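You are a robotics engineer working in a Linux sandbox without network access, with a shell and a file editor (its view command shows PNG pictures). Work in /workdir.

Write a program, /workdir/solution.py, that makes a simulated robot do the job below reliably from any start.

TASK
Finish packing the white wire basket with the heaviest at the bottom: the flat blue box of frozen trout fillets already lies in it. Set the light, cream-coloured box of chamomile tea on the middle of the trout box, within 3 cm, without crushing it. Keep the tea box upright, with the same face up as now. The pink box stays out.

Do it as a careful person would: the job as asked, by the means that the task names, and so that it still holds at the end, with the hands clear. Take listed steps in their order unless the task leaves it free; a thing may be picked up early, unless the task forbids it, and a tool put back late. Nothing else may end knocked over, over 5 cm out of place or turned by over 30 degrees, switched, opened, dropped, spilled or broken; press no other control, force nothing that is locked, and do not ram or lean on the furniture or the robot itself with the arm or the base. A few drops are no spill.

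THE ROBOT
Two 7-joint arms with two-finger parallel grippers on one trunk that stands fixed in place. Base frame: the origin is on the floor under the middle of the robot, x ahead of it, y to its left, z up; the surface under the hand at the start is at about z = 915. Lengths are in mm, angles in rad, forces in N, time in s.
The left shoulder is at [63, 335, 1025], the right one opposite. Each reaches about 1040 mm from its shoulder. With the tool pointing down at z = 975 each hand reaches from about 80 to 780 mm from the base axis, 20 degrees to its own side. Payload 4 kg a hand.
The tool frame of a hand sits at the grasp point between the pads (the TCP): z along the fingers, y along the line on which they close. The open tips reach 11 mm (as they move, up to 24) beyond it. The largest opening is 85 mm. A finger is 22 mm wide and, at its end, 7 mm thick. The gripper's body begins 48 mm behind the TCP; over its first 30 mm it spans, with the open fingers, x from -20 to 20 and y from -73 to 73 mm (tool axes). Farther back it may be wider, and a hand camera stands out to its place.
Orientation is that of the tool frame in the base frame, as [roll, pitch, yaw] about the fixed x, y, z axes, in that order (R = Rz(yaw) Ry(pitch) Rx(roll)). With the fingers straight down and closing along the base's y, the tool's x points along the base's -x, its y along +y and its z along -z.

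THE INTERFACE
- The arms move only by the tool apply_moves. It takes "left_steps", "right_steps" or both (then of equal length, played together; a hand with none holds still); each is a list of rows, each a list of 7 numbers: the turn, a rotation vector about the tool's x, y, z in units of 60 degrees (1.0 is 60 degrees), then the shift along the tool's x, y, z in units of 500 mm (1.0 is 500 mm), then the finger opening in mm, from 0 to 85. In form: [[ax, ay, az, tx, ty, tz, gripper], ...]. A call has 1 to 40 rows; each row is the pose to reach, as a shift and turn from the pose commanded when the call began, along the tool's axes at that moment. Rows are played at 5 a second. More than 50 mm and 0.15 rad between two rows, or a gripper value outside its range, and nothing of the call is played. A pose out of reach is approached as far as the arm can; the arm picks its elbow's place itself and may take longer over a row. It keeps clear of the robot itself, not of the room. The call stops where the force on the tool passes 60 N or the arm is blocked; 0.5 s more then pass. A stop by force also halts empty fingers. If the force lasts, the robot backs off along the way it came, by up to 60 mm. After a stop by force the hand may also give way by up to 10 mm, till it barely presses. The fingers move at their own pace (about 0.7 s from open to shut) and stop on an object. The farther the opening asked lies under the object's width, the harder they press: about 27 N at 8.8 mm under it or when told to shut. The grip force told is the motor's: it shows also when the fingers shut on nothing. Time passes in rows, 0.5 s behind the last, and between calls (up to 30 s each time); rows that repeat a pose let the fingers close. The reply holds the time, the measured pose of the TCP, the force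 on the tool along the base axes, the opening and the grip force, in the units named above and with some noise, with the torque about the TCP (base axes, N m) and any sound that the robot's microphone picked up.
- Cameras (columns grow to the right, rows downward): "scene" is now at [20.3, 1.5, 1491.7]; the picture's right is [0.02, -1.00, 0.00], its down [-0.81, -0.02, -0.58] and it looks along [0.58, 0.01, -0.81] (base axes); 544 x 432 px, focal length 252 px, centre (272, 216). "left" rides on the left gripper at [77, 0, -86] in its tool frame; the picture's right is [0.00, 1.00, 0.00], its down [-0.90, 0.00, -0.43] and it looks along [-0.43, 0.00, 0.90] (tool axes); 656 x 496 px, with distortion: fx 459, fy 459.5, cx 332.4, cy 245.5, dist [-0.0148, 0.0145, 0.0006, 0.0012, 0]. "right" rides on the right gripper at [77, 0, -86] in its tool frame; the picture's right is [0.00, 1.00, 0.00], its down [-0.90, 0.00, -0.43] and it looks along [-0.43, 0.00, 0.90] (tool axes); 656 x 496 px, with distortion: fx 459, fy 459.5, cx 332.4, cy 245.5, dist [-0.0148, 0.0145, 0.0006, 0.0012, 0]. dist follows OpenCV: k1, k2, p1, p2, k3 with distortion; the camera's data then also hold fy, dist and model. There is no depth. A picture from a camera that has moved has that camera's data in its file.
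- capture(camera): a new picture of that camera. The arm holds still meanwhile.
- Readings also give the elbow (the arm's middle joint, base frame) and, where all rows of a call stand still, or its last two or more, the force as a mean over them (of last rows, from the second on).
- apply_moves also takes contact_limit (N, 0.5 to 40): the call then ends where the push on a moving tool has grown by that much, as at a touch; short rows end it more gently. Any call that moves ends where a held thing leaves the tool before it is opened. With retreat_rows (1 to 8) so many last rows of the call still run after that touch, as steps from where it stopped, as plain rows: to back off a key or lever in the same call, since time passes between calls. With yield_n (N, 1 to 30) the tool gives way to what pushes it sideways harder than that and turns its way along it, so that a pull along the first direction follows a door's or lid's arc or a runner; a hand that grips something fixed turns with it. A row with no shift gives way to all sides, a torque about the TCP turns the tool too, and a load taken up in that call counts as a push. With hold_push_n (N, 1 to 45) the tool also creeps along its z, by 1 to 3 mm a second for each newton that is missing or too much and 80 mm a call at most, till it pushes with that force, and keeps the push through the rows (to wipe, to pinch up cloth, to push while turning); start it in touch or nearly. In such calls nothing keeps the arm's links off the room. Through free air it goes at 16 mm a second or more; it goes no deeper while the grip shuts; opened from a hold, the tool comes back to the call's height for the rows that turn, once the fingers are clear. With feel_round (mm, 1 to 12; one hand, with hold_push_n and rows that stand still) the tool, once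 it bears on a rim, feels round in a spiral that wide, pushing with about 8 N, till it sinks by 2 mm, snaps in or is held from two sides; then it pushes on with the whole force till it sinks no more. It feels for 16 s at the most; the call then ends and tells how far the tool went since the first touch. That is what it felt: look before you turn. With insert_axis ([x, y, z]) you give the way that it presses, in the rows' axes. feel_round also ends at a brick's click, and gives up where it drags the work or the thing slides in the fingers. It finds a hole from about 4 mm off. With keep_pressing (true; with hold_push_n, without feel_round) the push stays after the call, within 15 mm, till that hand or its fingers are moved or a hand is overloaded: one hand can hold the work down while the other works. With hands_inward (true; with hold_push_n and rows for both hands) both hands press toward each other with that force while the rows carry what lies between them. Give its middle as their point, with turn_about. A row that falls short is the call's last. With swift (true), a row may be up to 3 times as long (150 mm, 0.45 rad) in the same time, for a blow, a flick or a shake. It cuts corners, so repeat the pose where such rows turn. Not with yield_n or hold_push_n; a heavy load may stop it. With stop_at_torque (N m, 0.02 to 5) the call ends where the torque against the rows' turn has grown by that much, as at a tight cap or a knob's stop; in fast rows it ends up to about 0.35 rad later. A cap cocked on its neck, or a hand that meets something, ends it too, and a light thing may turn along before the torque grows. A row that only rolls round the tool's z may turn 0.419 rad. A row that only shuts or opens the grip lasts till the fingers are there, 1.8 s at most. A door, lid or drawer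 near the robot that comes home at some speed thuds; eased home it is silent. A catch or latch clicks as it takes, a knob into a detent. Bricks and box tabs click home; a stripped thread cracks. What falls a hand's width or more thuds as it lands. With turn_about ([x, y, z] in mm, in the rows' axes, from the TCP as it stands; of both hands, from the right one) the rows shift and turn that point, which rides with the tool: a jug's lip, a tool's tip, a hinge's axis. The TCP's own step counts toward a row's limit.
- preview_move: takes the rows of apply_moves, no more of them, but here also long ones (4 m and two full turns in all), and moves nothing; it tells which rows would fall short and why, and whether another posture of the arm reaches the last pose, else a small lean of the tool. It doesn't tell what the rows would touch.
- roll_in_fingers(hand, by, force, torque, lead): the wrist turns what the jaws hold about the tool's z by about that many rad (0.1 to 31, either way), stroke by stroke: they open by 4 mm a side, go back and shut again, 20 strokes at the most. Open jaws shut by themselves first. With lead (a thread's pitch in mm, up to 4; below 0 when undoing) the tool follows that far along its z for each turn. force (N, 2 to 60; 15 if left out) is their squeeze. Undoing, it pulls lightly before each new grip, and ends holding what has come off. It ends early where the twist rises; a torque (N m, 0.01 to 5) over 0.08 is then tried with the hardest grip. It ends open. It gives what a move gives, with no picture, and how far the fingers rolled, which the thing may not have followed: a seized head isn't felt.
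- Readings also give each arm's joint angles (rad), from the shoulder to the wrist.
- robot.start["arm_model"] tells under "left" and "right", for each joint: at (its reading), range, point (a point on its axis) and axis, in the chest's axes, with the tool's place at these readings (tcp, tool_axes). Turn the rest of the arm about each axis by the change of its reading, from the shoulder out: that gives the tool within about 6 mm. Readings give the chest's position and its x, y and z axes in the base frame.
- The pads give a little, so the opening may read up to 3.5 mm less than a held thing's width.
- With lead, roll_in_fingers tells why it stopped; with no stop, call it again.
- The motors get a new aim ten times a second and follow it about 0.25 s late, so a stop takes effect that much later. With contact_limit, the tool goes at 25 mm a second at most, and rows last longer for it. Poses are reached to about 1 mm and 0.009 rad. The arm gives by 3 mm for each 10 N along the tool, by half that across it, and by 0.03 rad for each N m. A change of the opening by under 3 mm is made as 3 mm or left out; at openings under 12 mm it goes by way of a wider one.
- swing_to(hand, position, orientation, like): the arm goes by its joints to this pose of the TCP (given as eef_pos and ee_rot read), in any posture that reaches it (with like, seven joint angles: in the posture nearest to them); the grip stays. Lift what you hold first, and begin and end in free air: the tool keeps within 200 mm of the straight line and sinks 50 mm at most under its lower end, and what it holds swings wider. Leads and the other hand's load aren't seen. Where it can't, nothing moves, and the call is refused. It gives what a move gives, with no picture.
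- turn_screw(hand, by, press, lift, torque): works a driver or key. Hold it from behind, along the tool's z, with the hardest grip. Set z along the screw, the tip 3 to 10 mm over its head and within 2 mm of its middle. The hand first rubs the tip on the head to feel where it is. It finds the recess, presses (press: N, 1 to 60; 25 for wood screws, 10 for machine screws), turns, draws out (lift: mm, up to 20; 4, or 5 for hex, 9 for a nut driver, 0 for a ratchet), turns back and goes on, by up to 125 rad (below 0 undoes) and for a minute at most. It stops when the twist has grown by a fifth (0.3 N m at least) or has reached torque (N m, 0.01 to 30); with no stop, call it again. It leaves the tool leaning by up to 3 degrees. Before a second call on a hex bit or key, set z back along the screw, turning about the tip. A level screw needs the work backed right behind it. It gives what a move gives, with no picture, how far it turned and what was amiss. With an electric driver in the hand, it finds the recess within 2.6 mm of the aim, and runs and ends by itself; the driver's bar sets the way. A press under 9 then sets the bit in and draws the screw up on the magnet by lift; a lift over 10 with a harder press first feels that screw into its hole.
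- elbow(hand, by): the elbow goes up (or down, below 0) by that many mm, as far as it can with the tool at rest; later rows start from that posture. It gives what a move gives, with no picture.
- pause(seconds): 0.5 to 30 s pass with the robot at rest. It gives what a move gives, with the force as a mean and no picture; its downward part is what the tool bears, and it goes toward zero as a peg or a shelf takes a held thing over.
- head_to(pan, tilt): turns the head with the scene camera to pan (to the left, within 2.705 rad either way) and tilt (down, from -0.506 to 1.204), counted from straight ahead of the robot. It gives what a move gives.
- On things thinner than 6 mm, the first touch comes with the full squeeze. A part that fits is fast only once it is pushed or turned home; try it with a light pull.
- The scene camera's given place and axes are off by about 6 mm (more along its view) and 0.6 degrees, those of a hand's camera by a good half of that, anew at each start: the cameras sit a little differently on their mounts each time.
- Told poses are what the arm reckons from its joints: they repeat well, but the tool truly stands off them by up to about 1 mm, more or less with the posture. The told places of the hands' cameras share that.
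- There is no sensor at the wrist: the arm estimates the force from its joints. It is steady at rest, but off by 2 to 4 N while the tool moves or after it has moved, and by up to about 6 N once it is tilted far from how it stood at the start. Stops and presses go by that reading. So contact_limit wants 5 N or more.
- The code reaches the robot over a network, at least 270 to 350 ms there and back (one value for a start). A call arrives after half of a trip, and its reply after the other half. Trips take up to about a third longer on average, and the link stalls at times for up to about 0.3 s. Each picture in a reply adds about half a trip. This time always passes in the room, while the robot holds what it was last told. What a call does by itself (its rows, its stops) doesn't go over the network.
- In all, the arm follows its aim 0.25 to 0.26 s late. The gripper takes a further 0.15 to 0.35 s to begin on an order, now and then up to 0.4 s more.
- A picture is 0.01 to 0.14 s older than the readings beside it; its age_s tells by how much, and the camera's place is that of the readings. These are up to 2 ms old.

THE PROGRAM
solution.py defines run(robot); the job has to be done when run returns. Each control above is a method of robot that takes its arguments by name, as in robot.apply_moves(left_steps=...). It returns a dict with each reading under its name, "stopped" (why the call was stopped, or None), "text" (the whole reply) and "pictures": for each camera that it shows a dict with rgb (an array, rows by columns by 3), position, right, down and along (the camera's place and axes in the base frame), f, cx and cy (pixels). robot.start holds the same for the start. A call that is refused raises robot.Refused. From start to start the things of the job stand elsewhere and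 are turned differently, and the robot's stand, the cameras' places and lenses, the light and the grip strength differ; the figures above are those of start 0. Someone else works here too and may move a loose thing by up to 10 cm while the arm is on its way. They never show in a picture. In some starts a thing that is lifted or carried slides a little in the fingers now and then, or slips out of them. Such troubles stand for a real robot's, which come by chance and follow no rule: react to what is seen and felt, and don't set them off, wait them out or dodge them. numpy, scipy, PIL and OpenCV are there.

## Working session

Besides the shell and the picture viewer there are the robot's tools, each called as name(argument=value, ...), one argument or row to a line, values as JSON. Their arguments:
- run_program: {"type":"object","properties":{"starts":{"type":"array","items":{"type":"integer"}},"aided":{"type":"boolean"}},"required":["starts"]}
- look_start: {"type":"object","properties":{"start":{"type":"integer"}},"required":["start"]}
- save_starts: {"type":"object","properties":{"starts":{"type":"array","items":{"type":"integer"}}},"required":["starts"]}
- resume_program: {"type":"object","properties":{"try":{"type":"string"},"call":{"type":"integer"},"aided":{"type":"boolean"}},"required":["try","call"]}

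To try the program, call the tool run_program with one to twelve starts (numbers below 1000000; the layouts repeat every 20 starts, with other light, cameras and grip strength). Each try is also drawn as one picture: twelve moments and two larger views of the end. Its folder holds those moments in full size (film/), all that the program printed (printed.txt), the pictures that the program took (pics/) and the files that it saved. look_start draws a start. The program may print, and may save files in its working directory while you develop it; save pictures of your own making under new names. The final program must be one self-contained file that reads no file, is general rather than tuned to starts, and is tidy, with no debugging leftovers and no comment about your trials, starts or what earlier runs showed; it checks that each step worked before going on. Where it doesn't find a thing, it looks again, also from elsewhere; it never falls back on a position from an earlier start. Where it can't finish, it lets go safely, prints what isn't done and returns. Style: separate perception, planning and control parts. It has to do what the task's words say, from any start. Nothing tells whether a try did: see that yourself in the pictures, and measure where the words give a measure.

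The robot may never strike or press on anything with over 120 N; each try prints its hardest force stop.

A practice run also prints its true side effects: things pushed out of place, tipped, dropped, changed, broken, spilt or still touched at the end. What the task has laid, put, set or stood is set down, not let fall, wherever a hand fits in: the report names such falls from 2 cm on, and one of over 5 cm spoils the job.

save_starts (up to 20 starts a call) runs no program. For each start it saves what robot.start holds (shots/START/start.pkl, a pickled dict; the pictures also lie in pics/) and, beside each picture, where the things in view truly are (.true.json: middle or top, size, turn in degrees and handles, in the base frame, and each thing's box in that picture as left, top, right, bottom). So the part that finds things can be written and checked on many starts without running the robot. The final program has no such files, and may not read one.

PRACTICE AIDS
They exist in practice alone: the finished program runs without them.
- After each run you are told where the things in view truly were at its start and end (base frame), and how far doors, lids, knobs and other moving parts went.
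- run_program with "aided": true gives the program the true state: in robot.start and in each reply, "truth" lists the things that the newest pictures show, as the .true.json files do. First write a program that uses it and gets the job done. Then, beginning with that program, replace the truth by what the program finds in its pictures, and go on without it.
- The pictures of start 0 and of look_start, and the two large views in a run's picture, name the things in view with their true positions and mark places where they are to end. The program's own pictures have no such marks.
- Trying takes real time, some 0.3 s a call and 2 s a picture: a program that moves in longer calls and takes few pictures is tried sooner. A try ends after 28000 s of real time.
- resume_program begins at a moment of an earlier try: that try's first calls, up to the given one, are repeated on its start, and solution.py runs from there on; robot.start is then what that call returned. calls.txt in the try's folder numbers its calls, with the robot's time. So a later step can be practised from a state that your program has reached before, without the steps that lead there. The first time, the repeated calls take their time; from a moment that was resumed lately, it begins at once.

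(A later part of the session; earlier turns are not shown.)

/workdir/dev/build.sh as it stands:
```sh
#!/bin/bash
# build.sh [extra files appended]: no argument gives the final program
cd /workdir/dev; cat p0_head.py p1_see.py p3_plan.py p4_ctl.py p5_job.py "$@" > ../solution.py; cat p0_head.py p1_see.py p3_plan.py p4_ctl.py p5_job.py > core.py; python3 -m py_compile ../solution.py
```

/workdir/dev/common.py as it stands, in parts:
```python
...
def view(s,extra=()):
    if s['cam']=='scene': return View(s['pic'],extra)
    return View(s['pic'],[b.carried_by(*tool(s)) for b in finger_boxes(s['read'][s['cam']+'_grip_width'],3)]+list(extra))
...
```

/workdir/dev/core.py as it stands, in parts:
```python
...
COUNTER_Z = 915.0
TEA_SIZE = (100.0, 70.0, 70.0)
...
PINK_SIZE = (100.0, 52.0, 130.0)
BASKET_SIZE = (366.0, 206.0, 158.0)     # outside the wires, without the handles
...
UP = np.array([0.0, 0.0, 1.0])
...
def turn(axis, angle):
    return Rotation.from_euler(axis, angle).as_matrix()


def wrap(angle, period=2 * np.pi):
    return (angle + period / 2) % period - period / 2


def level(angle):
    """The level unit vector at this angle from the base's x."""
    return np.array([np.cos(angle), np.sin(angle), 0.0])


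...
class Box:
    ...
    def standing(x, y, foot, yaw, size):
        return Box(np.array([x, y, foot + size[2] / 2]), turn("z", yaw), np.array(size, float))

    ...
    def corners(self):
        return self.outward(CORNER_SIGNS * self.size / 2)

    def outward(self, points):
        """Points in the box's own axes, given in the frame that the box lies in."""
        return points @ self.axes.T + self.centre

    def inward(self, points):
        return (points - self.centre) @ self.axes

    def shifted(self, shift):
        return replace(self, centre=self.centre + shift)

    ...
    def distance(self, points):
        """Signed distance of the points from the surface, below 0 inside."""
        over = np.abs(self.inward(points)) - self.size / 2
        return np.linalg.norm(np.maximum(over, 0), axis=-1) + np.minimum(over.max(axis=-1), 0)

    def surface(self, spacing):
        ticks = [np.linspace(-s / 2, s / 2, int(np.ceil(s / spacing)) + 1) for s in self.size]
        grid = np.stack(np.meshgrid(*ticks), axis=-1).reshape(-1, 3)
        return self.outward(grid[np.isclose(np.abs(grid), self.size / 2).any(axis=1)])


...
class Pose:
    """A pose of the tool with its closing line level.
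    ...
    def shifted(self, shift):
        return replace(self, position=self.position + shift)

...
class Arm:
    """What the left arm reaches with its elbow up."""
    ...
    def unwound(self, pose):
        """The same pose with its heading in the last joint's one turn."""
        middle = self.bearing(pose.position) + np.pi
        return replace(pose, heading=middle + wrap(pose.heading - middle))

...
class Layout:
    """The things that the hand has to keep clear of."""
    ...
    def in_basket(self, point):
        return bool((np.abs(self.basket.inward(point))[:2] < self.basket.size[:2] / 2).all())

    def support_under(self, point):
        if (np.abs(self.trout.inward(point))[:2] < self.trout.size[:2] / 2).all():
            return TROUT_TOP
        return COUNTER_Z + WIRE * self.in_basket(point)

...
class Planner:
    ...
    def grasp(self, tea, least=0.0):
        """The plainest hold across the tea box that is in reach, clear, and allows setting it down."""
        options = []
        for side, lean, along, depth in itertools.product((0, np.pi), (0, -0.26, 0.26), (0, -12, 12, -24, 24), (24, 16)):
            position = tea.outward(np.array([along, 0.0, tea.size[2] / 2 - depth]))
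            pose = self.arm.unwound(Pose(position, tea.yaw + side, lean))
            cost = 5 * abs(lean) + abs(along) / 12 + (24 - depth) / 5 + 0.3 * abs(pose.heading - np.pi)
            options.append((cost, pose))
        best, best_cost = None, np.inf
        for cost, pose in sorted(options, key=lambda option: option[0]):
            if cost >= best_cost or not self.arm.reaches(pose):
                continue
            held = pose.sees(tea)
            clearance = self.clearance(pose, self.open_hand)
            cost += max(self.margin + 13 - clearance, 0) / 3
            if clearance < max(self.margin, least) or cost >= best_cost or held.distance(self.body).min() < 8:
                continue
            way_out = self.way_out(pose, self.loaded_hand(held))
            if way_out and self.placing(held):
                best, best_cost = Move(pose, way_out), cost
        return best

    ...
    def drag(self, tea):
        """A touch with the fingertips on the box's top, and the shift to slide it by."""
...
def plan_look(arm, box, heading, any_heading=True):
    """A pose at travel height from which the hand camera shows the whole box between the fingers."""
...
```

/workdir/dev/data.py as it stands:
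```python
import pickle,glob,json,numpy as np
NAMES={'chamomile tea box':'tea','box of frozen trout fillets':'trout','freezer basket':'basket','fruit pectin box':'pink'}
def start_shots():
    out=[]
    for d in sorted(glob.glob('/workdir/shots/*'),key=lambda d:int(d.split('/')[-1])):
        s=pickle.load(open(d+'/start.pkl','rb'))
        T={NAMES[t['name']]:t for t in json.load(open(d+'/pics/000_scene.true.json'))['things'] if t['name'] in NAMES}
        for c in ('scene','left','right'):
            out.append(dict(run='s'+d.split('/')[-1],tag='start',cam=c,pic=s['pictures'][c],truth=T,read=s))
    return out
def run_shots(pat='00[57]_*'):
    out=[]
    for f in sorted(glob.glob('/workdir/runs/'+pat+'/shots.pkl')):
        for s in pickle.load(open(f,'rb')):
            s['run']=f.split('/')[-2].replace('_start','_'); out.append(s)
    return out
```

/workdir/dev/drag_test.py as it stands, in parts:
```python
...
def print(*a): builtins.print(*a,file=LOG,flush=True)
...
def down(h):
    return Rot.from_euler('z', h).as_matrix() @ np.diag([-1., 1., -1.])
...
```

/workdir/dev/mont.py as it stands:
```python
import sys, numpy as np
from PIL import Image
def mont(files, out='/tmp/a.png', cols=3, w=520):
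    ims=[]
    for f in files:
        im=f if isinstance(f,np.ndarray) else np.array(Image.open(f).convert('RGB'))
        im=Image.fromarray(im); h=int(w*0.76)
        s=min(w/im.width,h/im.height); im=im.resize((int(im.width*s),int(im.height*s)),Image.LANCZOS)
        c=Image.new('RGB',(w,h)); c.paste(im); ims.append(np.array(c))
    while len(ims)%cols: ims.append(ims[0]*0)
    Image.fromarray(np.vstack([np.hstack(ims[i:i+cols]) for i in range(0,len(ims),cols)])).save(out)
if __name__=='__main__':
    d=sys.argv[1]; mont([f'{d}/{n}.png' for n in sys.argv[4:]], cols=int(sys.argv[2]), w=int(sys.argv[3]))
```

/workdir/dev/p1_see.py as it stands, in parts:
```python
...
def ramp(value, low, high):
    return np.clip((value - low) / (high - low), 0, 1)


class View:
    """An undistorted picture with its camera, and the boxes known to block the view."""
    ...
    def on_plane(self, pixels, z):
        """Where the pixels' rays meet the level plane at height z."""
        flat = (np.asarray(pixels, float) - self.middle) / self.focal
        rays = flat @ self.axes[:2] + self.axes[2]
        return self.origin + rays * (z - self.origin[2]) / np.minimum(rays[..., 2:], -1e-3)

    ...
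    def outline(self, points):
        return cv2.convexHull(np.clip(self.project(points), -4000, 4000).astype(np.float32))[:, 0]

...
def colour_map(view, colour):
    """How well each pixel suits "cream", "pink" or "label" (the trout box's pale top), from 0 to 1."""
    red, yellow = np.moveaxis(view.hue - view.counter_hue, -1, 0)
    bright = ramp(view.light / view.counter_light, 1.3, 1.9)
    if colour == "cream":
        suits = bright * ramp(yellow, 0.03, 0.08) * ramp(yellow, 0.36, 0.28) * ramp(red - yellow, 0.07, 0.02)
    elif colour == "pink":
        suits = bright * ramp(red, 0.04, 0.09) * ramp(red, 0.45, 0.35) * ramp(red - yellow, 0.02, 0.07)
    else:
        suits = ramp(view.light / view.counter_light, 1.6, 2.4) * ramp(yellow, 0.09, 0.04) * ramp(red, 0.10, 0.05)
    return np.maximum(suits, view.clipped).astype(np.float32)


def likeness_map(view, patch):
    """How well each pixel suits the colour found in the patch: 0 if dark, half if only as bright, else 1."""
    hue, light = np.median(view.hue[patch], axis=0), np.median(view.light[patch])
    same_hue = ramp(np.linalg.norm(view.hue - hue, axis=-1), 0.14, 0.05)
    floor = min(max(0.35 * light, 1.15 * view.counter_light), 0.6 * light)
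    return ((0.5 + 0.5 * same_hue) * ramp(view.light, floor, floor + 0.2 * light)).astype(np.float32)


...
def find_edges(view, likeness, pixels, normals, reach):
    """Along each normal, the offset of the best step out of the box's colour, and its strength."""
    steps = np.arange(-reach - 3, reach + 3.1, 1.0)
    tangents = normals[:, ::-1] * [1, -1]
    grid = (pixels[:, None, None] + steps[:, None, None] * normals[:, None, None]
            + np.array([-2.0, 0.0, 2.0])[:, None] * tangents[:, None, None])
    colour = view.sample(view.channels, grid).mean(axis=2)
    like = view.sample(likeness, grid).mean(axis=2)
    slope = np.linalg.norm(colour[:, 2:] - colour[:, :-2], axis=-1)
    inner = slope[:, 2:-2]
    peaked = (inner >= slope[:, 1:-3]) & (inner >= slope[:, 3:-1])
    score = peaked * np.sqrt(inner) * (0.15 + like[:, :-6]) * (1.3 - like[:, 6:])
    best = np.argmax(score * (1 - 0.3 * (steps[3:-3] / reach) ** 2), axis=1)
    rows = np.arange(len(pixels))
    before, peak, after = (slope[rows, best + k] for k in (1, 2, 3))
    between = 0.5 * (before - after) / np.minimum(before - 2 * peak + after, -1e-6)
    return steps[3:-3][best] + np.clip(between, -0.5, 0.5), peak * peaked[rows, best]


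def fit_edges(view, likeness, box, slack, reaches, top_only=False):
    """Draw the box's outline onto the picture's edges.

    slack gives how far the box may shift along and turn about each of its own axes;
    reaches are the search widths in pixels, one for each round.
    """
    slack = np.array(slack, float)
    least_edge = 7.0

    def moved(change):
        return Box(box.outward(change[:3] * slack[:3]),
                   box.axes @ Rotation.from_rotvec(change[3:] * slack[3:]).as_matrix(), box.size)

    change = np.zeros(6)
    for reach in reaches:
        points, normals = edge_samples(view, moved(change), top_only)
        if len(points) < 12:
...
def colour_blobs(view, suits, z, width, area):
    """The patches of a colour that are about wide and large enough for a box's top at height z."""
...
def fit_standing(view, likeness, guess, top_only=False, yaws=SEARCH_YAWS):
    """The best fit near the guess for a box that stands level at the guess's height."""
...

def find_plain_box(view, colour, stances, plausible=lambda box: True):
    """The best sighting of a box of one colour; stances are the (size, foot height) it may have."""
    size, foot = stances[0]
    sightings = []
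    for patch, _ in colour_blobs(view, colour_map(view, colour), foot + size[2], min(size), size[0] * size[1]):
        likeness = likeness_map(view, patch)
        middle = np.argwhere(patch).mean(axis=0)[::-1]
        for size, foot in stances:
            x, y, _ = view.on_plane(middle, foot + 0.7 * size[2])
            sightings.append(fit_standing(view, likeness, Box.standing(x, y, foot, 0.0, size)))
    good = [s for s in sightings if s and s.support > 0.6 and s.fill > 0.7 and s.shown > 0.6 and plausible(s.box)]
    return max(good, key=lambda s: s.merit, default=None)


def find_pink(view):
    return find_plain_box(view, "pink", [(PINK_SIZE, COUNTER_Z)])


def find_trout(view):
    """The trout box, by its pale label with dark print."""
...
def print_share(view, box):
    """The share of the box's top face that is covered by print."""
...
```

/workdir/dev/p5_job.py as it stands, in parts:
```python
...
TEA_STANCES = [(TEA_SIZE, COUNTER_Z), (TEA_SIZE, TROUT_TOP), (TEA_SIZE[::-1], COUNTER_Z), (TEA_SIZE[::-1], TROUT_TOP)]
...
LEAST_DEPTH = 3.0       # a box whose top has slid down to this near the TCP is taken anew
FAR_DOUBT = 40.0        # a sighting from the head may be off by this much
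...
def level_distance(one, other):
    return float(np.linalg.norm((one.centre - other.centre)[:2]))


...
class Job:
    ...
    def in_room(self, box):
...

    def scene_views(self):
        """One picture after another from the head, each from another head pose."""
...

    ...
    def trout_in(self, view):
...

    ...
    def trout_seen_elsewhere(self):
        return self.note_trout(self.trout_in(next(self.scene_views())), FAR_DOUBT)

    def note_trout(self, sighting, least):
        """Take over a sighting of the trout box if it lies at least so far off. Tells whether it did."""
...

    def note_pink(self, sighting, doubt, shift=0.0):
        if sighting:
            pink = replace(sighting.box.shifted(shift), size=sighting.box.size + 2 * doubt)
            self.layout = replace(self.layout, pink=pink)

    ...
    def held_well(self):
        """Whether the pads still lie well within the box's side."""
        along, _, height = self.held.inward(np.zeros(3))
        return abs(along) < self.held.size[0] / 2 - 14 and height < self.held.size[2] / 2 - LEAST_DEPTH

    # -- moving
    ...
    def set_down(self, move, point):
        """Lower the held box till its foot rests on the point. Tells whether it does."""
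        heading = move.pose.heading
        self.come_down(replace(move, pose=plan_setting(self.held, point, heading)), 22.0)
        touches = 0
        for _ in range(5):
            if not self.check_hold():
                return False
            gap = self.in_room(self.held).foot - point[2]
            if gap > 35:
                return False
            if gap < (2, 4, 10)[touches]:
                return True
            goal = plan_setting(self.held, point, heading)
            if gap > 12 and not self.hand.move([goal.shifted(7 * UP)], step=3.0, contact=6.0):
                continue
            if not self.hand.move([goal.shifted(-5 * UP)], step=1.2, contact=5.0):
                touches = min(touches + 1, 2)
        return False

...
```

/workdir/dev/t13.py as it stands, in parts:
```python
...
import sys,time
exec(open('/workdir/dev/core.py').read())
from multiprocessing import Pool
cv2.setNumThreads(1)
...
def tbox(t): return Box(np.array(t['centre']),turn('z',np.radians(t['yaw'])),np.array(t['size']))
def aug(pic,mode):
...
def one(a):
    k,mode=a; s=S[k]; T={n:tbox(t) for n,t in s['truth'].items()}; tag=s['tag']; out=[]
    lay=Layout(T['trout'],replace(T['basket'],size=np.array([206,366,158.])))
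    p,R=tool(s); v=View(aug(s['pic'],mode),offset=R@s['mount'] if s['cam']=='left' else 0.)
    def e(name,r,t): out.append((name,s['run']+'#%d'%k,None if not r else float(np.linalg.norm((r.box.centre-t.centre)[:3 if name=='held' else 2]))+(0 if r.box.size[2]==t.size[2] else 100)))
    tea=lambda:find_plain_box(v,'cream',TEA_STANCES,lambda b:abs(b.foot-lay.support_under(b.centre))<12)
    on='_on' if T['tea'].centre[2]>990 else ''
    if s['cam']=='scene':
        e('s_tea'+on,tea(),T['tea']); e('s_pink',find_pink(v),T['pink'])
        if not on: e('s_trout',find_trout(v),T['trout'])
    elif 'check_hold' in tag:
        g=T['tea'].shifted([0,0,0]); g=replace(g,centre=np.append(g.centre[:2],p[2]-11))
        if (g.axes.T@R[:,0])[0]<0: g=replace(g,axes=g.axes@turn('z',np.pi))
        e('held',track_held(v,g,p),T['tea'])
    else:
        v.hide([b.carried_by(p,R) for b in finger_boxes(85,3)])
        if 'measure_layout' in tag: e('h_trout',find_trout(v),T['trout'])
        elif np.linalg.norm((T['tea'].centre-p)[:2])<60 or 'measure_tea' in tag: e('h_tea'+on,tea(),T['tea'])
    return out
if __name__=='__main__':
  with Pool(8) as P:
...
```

```bash
cd /workdir/dev; cat > t14.py <<'E'
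exec(open('t13.py').read().split("if __name__")[0])
from mont import mont
ims=[]
for mode in sys.argv[1:]:
  n=0
  for k,s in enumerate(S):
    if s['cam']!='scene' and 'measure_tea' not in s['tag']: continue
    for name,r,x in one((k,mode)):
        if x and x>30 and n<8:
            n+=1; pic=aug(s['pic'],mode); v=View(pic); T={n:tbox(t) for n,t in s['truth'].items()}; lay=Layout(T['trout'],replace(T['basket'],size=np.array([206,366,158.])))
            f=find_pink(v) if 'pink' in name else find_trout(v) if 'trout' in name else find_plain_box(v,'cream',TEA_STANCES,lambda b:abs(b.foot-lay.support_under(b.centre))<12)
            if not f: continue
            print(mode,name,r,round(x),round(f.support,2),round(f.fill,2),f.box.size)
            im=pic['rgb'].copy(); cv2.polylines(im,[v.outline(f.box.corners()).astype(np.int32)],True,(0,255,0),2); ims.append(im[60:330,60:460] if s['cam']=='scene' else im)
mont(ims,cols=4,w=380)
E
python3 t14.py half bright
```

```text
half s_tea_on 008_0#15 503 0.68 0.99 [100.  70.  70.]
half s_tea_on 009_2#32 511 0.71 0.99 [100.  70.  70.]
half s_pink 009_26#37 485 0.81 1.0 [100.  52. 130.]
half s_tea_on 009_26#46 542 0.62 1.0 [100.  70.  70.]
half s_tea 009_28#52 332 0.91 0.99 [100.  70.  70.]
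half s_tea_on 009_28#63 488 0.78 0.98 [100.  70.  70.]
half s_tea_on 009_31#80 106 0.75 0.96 [ 70.  70. 100.]
half s_tea_on 009_36#97 128 0.65 1.0 [ 70.  70. 100.]
bright s_trout 008_0#0 492 0.74 0.73 [150. 190.  40.]
bright s_trout 008_0#3 492 0.76 0.74 [150. 190.  40.]
bright s_trout 008_0#4 492 0.73 0.74 [150. 190.  40.]
bright s_trout 008_0#7 492 0.81 0.74 [150. 190.  40.]
bright s_tea 009_2#24 115 0.63 0.95 [ 70.  70. 100.]
bright s_trout 009_2#24 483 0.6 0.73 [150. 190.  40.]
bright h_tea_on 009_2#33 129 0.61 0.97 [100.  70.  70.]
bright s_tea 009_28#51 333 0.91 0.99 [100.  70.  70.]
```

View /tmp/a.png

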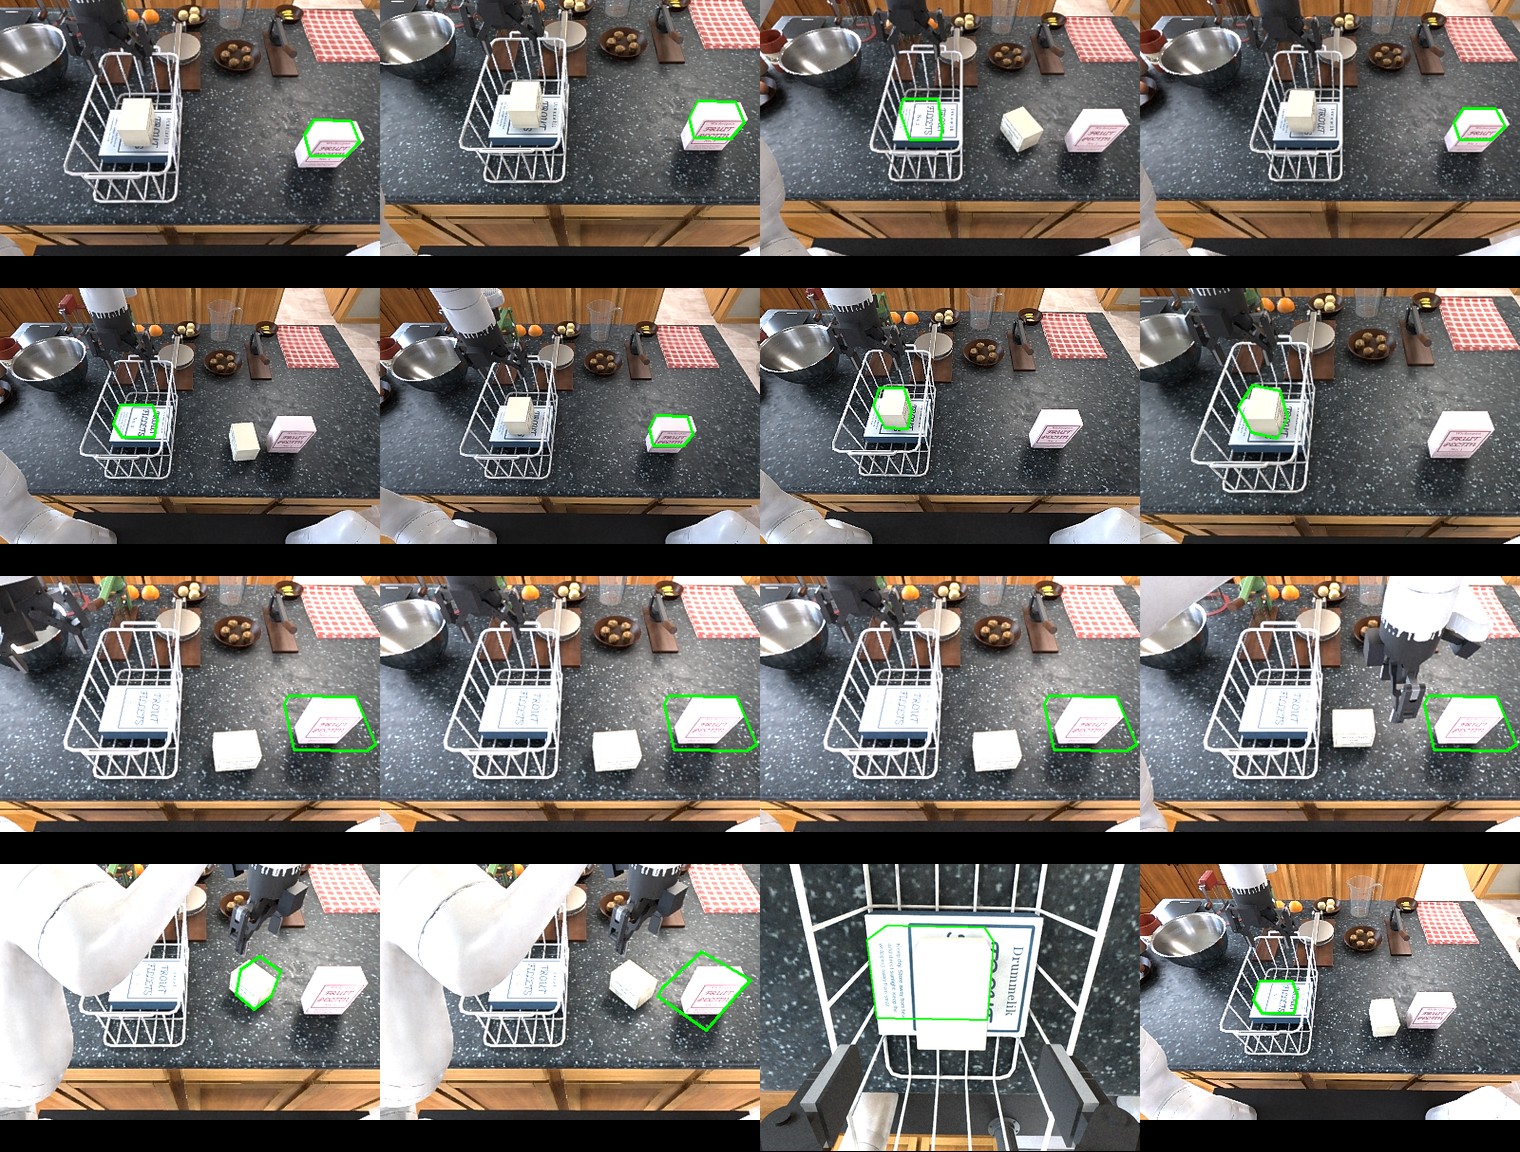

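```bash
cd /workdir/dev; python3 - <<'E'
s=open('p1_see.py').read()
a=s.index('''    if colour == "cream":'''); b=s.index("def likeness_map")
s=s[:a]+'''    if colour == "cream":
        return bright * ramp(yellow, 0.03, 0.08) * ramp(yellow, 0.36, 0.28) * ramp(red - yellow, 0.07, 0.02)
    if colour == "pink":
        return bright * ramp(red, 0.04, 0.09) * ramp(red, 0.45, 0.35) * ramp(red - yellow, 0.02, 0.07)
    pale = ramp(view.light / view.counter_light, 1.6, 2.4) * ramp(yellow, 0.09, 0.04) * ramp(red, 0.10, 0.05)
    return np.maximum(pale, view.clipped).astype(np.float32)


'''+s[b:]
s=s.replace("    least_edge = 7.0\n","    least_edge = max(7.0, 0.2 * view.counter_light)\n")
s=s.replace('''    return steps[3:-3][best] + np.clip(between, -0.5, 0.5), peak * peaked[rows, best]''','''    return steps[3:-3][best] + np.clip(between, -0.5, 0.5), peak * peaked[rows, best] * (like[rows, best] > 0.1)''')
a=s.index("def find_plain_box"); b=s.index("def find_pink")
s=s[:a]+'''def fit_blobs(view, suits, stances):
    """A fit to each patch that suits, for each stance: the (size, foot height) that the box may have."""
    size, foot = stances[0]
    for patch, _ in colour_blobs(view, suits, foot + size[2], min(size), size[0] * size[1]):
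        likeness = likeness_map(view, patch)
        middle = np.argwhere(patch).mean(axis=0)[::-1]
        for size, foot in stances:
            x, y, _ = view.on_plane(middle, foot + 0.7 * size[2])
            yield fit_standing(view, likeness, Box.standing(x, y, foot, 0.0, size))


def find_plain_box(view, colour, stances, plausible=lambda box: True):
    """The best sighting of a box of one colour. An overexposed one has to show it by its shape."""
    suits = colour_map(view, colour)
    for suits, least_support in ((suits, 0.6), (np.maximum(suits, view.clipped), 0.85)):
        good = [s for s in fit_blobs(view, suits, stances)
                if s and s.support > least_support and s.fill > 0.7 and s.shown > 0.6 and plausible(s.box)]
        if good:
            return max(good, key=lambda s: s.merit - print_share(view, s.box))
    return None


'''+s[b:]
open('p1_see.py','w').write(s)
E
./build.sh hooks.py;  time python3 t13.py plain half bright dark blur
```

```text
plain h_tea 21/21 max 4 | h_tea_on 9/9 max 2 | h_trout 16/16 max 7 | held 40/40 max 4 | s_pink 37/37 max 17 | s_tea 29/29 max 20 | s_tea_on 8/8 max 21 | s_trout 27/29 max 20
half h_tea 21/21 max 4 | h_tea_on 9/9 max 2 | h_trout 16/16 max 7 | held 40/40 max 4 | s_pink 33/37 max 489 | s_tea 29/29 max 20 | s_tea_on 3/8 max 107 | s_trout 27/29 max 20
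bright h_tea 21/21 max 3 | h_tea_on 3/9 max 11 | h_trout 16/16 max 7 | held 34/40 max 15 | s_pink 33/37 max 462 | s_tea 21/29 max 20 | s_tea_on 0/8 max 0 | s_trout 27/29 max 20
dark h_tea 21/21 max 4 | h_tea_on 9/9 max 2 | h_trout 16/16 max 7 | held 40/40 max 4 | s_pink 37/37 max 17 | s_tea 29/29 max 20 | s_tea_on 8/8 max 21 | s_trout 27/29 max 20
blur h_tea 21/21 max 4 | h_tea_on 9/9 max 2 | h_trout 16/16 max 7 | held 40/40 max 4 | s_pink 37/37 max 17 | s_tea 29/29 max 20 | s_tea_on 8/8 max 21 | s_trout 27/29 max 20
real	1m15.175s
user	2m21.349s
sys	0m1.972s
```

```bash
cd /workdir/dev; python3 - <<'E'
s=open('p1_see.py').read()
s=s.replace('''def find_pink(view):
    return find_plain_box(view, "pink", [(PINK_SIZE, COUNTER_Z)])


''','').replace("def find_plain_box(view, colour, stances, plausible=lambda box: True):","def find_plain_box(view, colour, stances, plausible):")
open('p1_see.py','w').write(s)
s=open('p5_job.py').read()
s=s.replace("find_pink(","self.pink_in(")
s=s.replace('''    def note_pink(self''','''    def pink_in(self, view):
        return find_plain_box(view, "pink", [(PINK_SIZE, COUNTER_Z)], lambda box: not self.layout.in_basket(box.centre))

    def note_pink(self''')
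s=s.replace('''        return self.note_trout(self.trout_in(next(self.scene_views())), FAR_DOUBT)
''','''        sighting = self.trout_in(next(self.scene_views()))
        near = sighting and level_distance(sighting.box, self.layout.trout) < self.layout.basket.size[1]
        return near and self.note_trout(sighting, FAR_DOUBT)
''')
s=s.replace("if gap < (2, 4, 10)[touches]:","if gap < (2, 4, 10, 20)[touches]:").replace("touches = min(touches + 1, 2)","touches = min(touches + 1, 3)").replace("for _ in range(5):\n            if not self.check_hold","for _ in range(6):\n            if not self.check_hold")
s=s.replace('''        """Whether the pads still lie well within the box's side."""
        along, _, height = self.held.inward(np.zeros(3))
        return abs(along) < self.held.size[0] / 2 - 14 and height < self.held.size[2] / 2 - LEAST_DEPTH
''','''        """Whether the box hangs level, with the pads near the middle of its sides."""
        along, _, height = self.held.inward(np.zeros(3))
        return abs(along) < 10 and height < self.held.size[2] / 2 - LEAST_DEPTH and self.in_room(self.held).tilt < 0.2
''')
open('p5_job.py','w').write(s)
s=open('p3_plan.py').read()
s=s.replace('''        """The plainest hold across the tea box that is in reach, clear, and allows setting it down."""''','''        """The plainest hold across the tea box that is in reach, clear, and allows setting it down.

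        The pads go over the box's middle, where its weight cannot swing it.
        """''')
s=s.replace('''        for side, lean, along, depth in itertools.product((0, np.pi), (0, -0.26, 0.26), (0, -12, 12, -24, 24), (24, 16)):
            position = tea.outward(np.array([along, 0.0, tea.size[2] / 2 - depth]))
            pose = self.arm.unwound(Pose(position, tea.yaw + side, lean))
            cost = 5 * abs(lean) + abs(along) / 12 + (24 - depth) / 5 + 0.3 * abs(pose.heading - np.pi)
''','''        for side, lean, depth in itertools.product((0, np.pi), (0, -0.13, 0.13, -0.26, 0.26), (24, 17)):
            pose = self.arm.unwound(Pose(tea.centre + (tea.size[2] / 2 - depth) * UP, tea.yaw + side, lean))
            cost = 5 * abs(lean) + (24 - depth) / 3 + 0.3 * abs(pose.heading - np.pi)
''')
open('p3_plan.py','w').write(s)
E
echo 'find_pink=lambda v:find_plain_box(v,"pink",[(PINK_SIZE,COUNTER_Z)],lambda b:True)' >> p2_hand.py; sed -i "s/^from multiprocessing import Pool/from multiprocessing import Pool\nfind_pink=lambda v:find_plain_box(v,'pink',[(PINK_SIZE,COUNTER_Z)],lambda b:b.centre[1]<0)/" t13.py
./build.sh hooks.py
cat > t15.py <<'E'
from data import *
import time,sys
exec(open('/workdir/dev/core.py').read())
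from multiprocessing import Pool
def tbox(t): return Box(np.array(t['centre']),turn('z',np.radians(t['yaw'])),np.array(t['size']))
S=[s for s in start_shots() if s['cam']=='scene'][:20]
def one(k):
    s=S[k%20]; T={n:tbox(t) for n,t in s['truth'].items()}; r=np.random.default_rng(k)
    lay=Layout(T['trout'],Box.standing(*T['trout'].centre[:2],COUNTER_Z,0,BASKET_SIZE),replace(T['pink'],size=T['pink'].size+10))
    P=Planner(Arm(s['read']),lay)
    while 1:
        if k<20: tea=T['tea']
        elif k%40<20: tea=replace(T['tea'].shifted(r.uniform(40,100)*level(r.uniform(0,6.3))),axes=turn('z',T['tea'].yaw+r.normal(0,.1)))
        else: u=r.uniform(0,1); tea=Box.standing(*(T['tea'].centre*(1-u)+u*T['trout'].centre)[:2]+r.normal(0,10,2),COUNTER_Z,r.uniform(0,3.14),TEA_SIZE)
        sk=replace(tea,size=tea.size-[0,0,10]).surface(9.)
        if min(b.distance(sk).min() for b in P.obstacles)>(-4 if k<20 else 0) and not lay.in_basket(tea.centre): break
    t=time.time(); m=P.grasp(tea)
    res='plain' if m and m.pose.lean==0 and m.pose.position[2]<963 else 'other' if m else 'drag' if P.drag(tea) else 'NONE'
    return k,res,time.time()-t,tea.centre.round()[:2].tolist(),round(np.degrees(wrap(tea.yaw,np.pi))),T['trout'].centre[:2].tolist(),bool(plan_look(P.arm,tea,3.))
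if __name__=='__main__':
    with Pool(2) as p: R=p.map(one,range(int(sys.argv[1])))
    print('start',[(k,r) for k,r,*_ in R[:20] if r!='plain'])
    from collections import Counter
    print(Counter(r[1] for r in R[20:]),'max time',max(r[2] for r in R))
    for r in R:
        if r[1]=='NONE' or not r[-1]: print(r)
E
time python3 t15.py 620
```

```text
start [(19, 'other')]
Counter({'plain': 446, 'drag': 78, 'other': 74, 'NONE': 2}) max time 0.9679956436157227
(50, 'plain', 0.027050495147705078, [400.0, -222.0], 85, [460.0, 100.0], False)
(357, 'NONE', 0.9679956436157227, [346.0, -31.0], 0, [410.0, 100.0], True)
(402, 'NONE', 0.833961009979248, [332.0, -240.0], 43, [460.0, 150.0], True)
(442, 'drag', 0.19473481178283691, [501.0, -188.0], 52, [460.0, 150.0], False)
(566, 'drag', 0.3284735679626465, [472.0, -267.0], 32, [460.0, 100.0], False)
real	0m16.281s
user	0m29.589s
sys	0m0.289s
```

```bash
cd /workdir/dev; ls; wc -l p*.py; cat build.sh; cat p0_head.py
```

```text
aided0.py
aided1.py
build.sh
common.py
core.py
data.py
drag_test.py
hooks.py
mont.py
p0_head.py
p1_see.py
p2_hand.py
p3_plan.py
p4_ctl.py
p5_job.py
show.py
summ.py
t10.py
t11.py
t12.py
t13.py
t14.py
t15.py
t2.py
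t3.py
t4.py
t5.py
t6.py
t7.py
t8.py
t9.py
t_plan.py
t_see.py
x_grip.py
x_lift.py
x_o.py
  105 p0_head.py
  384 p1_see.py
   15 p2_hand.py
  276 p3_plan.py
   97 p4_ctl.py
  422 p5_job.py
 1299 total
#!/bin/bash
# build.sh [extra files appended]: no argument gives the final program
cd /workdir/dev; cat p0_head.py p1_see.py p3_plan.py p4_ctl.py p5_job.py "$@" > ../solution.py; cat p0_head.py p1_see.py p3_plan.py p4_ctl.py p5_job.py > core.py; python3 -m py_compile ../solution.py
"""Set the chamomile tea box on the middle of the trout box in the wire basket.

Parts: geometry, perception (box models fitted to pictures), planning (reach and
clearance of the hand), control (guarded moves) and the job that ties them together.
Lengths are in mm, angles in rad, forces in N.
"""
import itertools
from dataclasses import dataclass, replace

import cv2
import numpy as np
from scipy.spatial.transform import Rotation

COUNTER_Z = 915.0
TEA_SIZE = (100.0, 70.0, 70.0)
TROUT_SIZE = (150.0, 190.0, 40.0)
PINK_SIZE = (100.0, 52.0, 130.0)
BASKET_SIZE = (366.0, 206.0, 158.0)     # outside the wires, without the handles
BASKET_HANDLE = (15.0, 110.0, 12.0)     # how far a handle stands out from its end, its width, its rise over the rim
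WIRE = 6.0
TROUT_TOP = COUNTER_Z + WIRE + TROUT_SIZE[2]
BASKET_TOP = COUNTER_Z + BASKET_SIZE[2] + BASKET_HANDLE[2]
WORK_AREA = ((120.0, 720.0), (-560.0, 520.0))
UP = np.array([0.0, 0.0, 1.0])


# ---------------------------------------------------------------- geometry

def turn(axis, angle):
    return Rotation.from_euler(axis, angle).as_matrix()


def wrap(angle, period=2 * np.pi):
    return (angle + period / 2) % period - period / 2


def level(angle):
    """The level unit vector at this angle from the base's x."""
    return np.array([np.cos(angle), np.sin(angle), 0.0])


CORNER_SIGNS = np.array(list(itertools.product((-1.0, 1.0), repeat=3)))


@dataclass(frozen=True)
class Box:
    centre: np.ndarray
    axes: np.ndarray
    size: np.ndarray

    @staticmethod
    def standing(x, y, foot, yaw, size):
        return Box(np.array([x, y, foot + size[2] / 2]), turn("z", yaw), np.array(size, float))

    @staticmethod
    def spanning(low, high):
        low, high = np.array(low, float), np.array(high, float)
        return Box((low + high) / 2, np.eye(3), high - low)

    @property
    def yaw(self):
        return float(np.arctan2(self.axes[1, 0], self.axes[0, 0]))

    @property
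    def tilt(self):
        return float(np.arccos(np.clip(self.axes[2, 2], -1, 1)))

    @property
    def top(self):
        return float(self.corners()[:, 2].max())

    @property
    def foot(self):
        return float(self.corners()[:, 2].min())

    def corners(self):
        return self.outward(CORNER_SIGNS * self.size / 2)

    def outward(self, points):
        """Points in the box's own axes, given in the frame that the box lies in."""
        return points @ self.axes.T + self.centre

    def inward(self, points):
        return (points - self.centre) @ self.axes

    def shifted(self, shift):
        return replace(self, centre=self.centre + shift)

    def carried_by(self, position, axes):
        """This box, given in a frame's own axes, as it lies when the frame has that pose."""
        return Box(position + axes @ self.centre, axes @ self.axes, self.size)

    def seen_from(self, position, axes):
        return Box(axes.T @ (self.centre - position), axes.T @ self.axes, self.size)

    def distance(self, points):
        """Signed distance of the points from the surface, below 0 inside."""
        over = np.abs(self.inward(points)) - self.size / 2
        return np.linalg.norm(np.maximum(over, 0), axis=-1) + np.minimum(over.max(axis=-1), 0)

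    def surface(self, spacing):
        ticks = [np.linspace(-s / 2, s / 2, int(np.ceil(s / spacing)) + 1) for s in self.size]
        grid = np.stack(np.meshgrid(*ticks), axis=-1).reshape(-1, 3)
        return self.outward(grid[np.isclose(np.abs(grid), self.size / 2).any(axis=1)])
```

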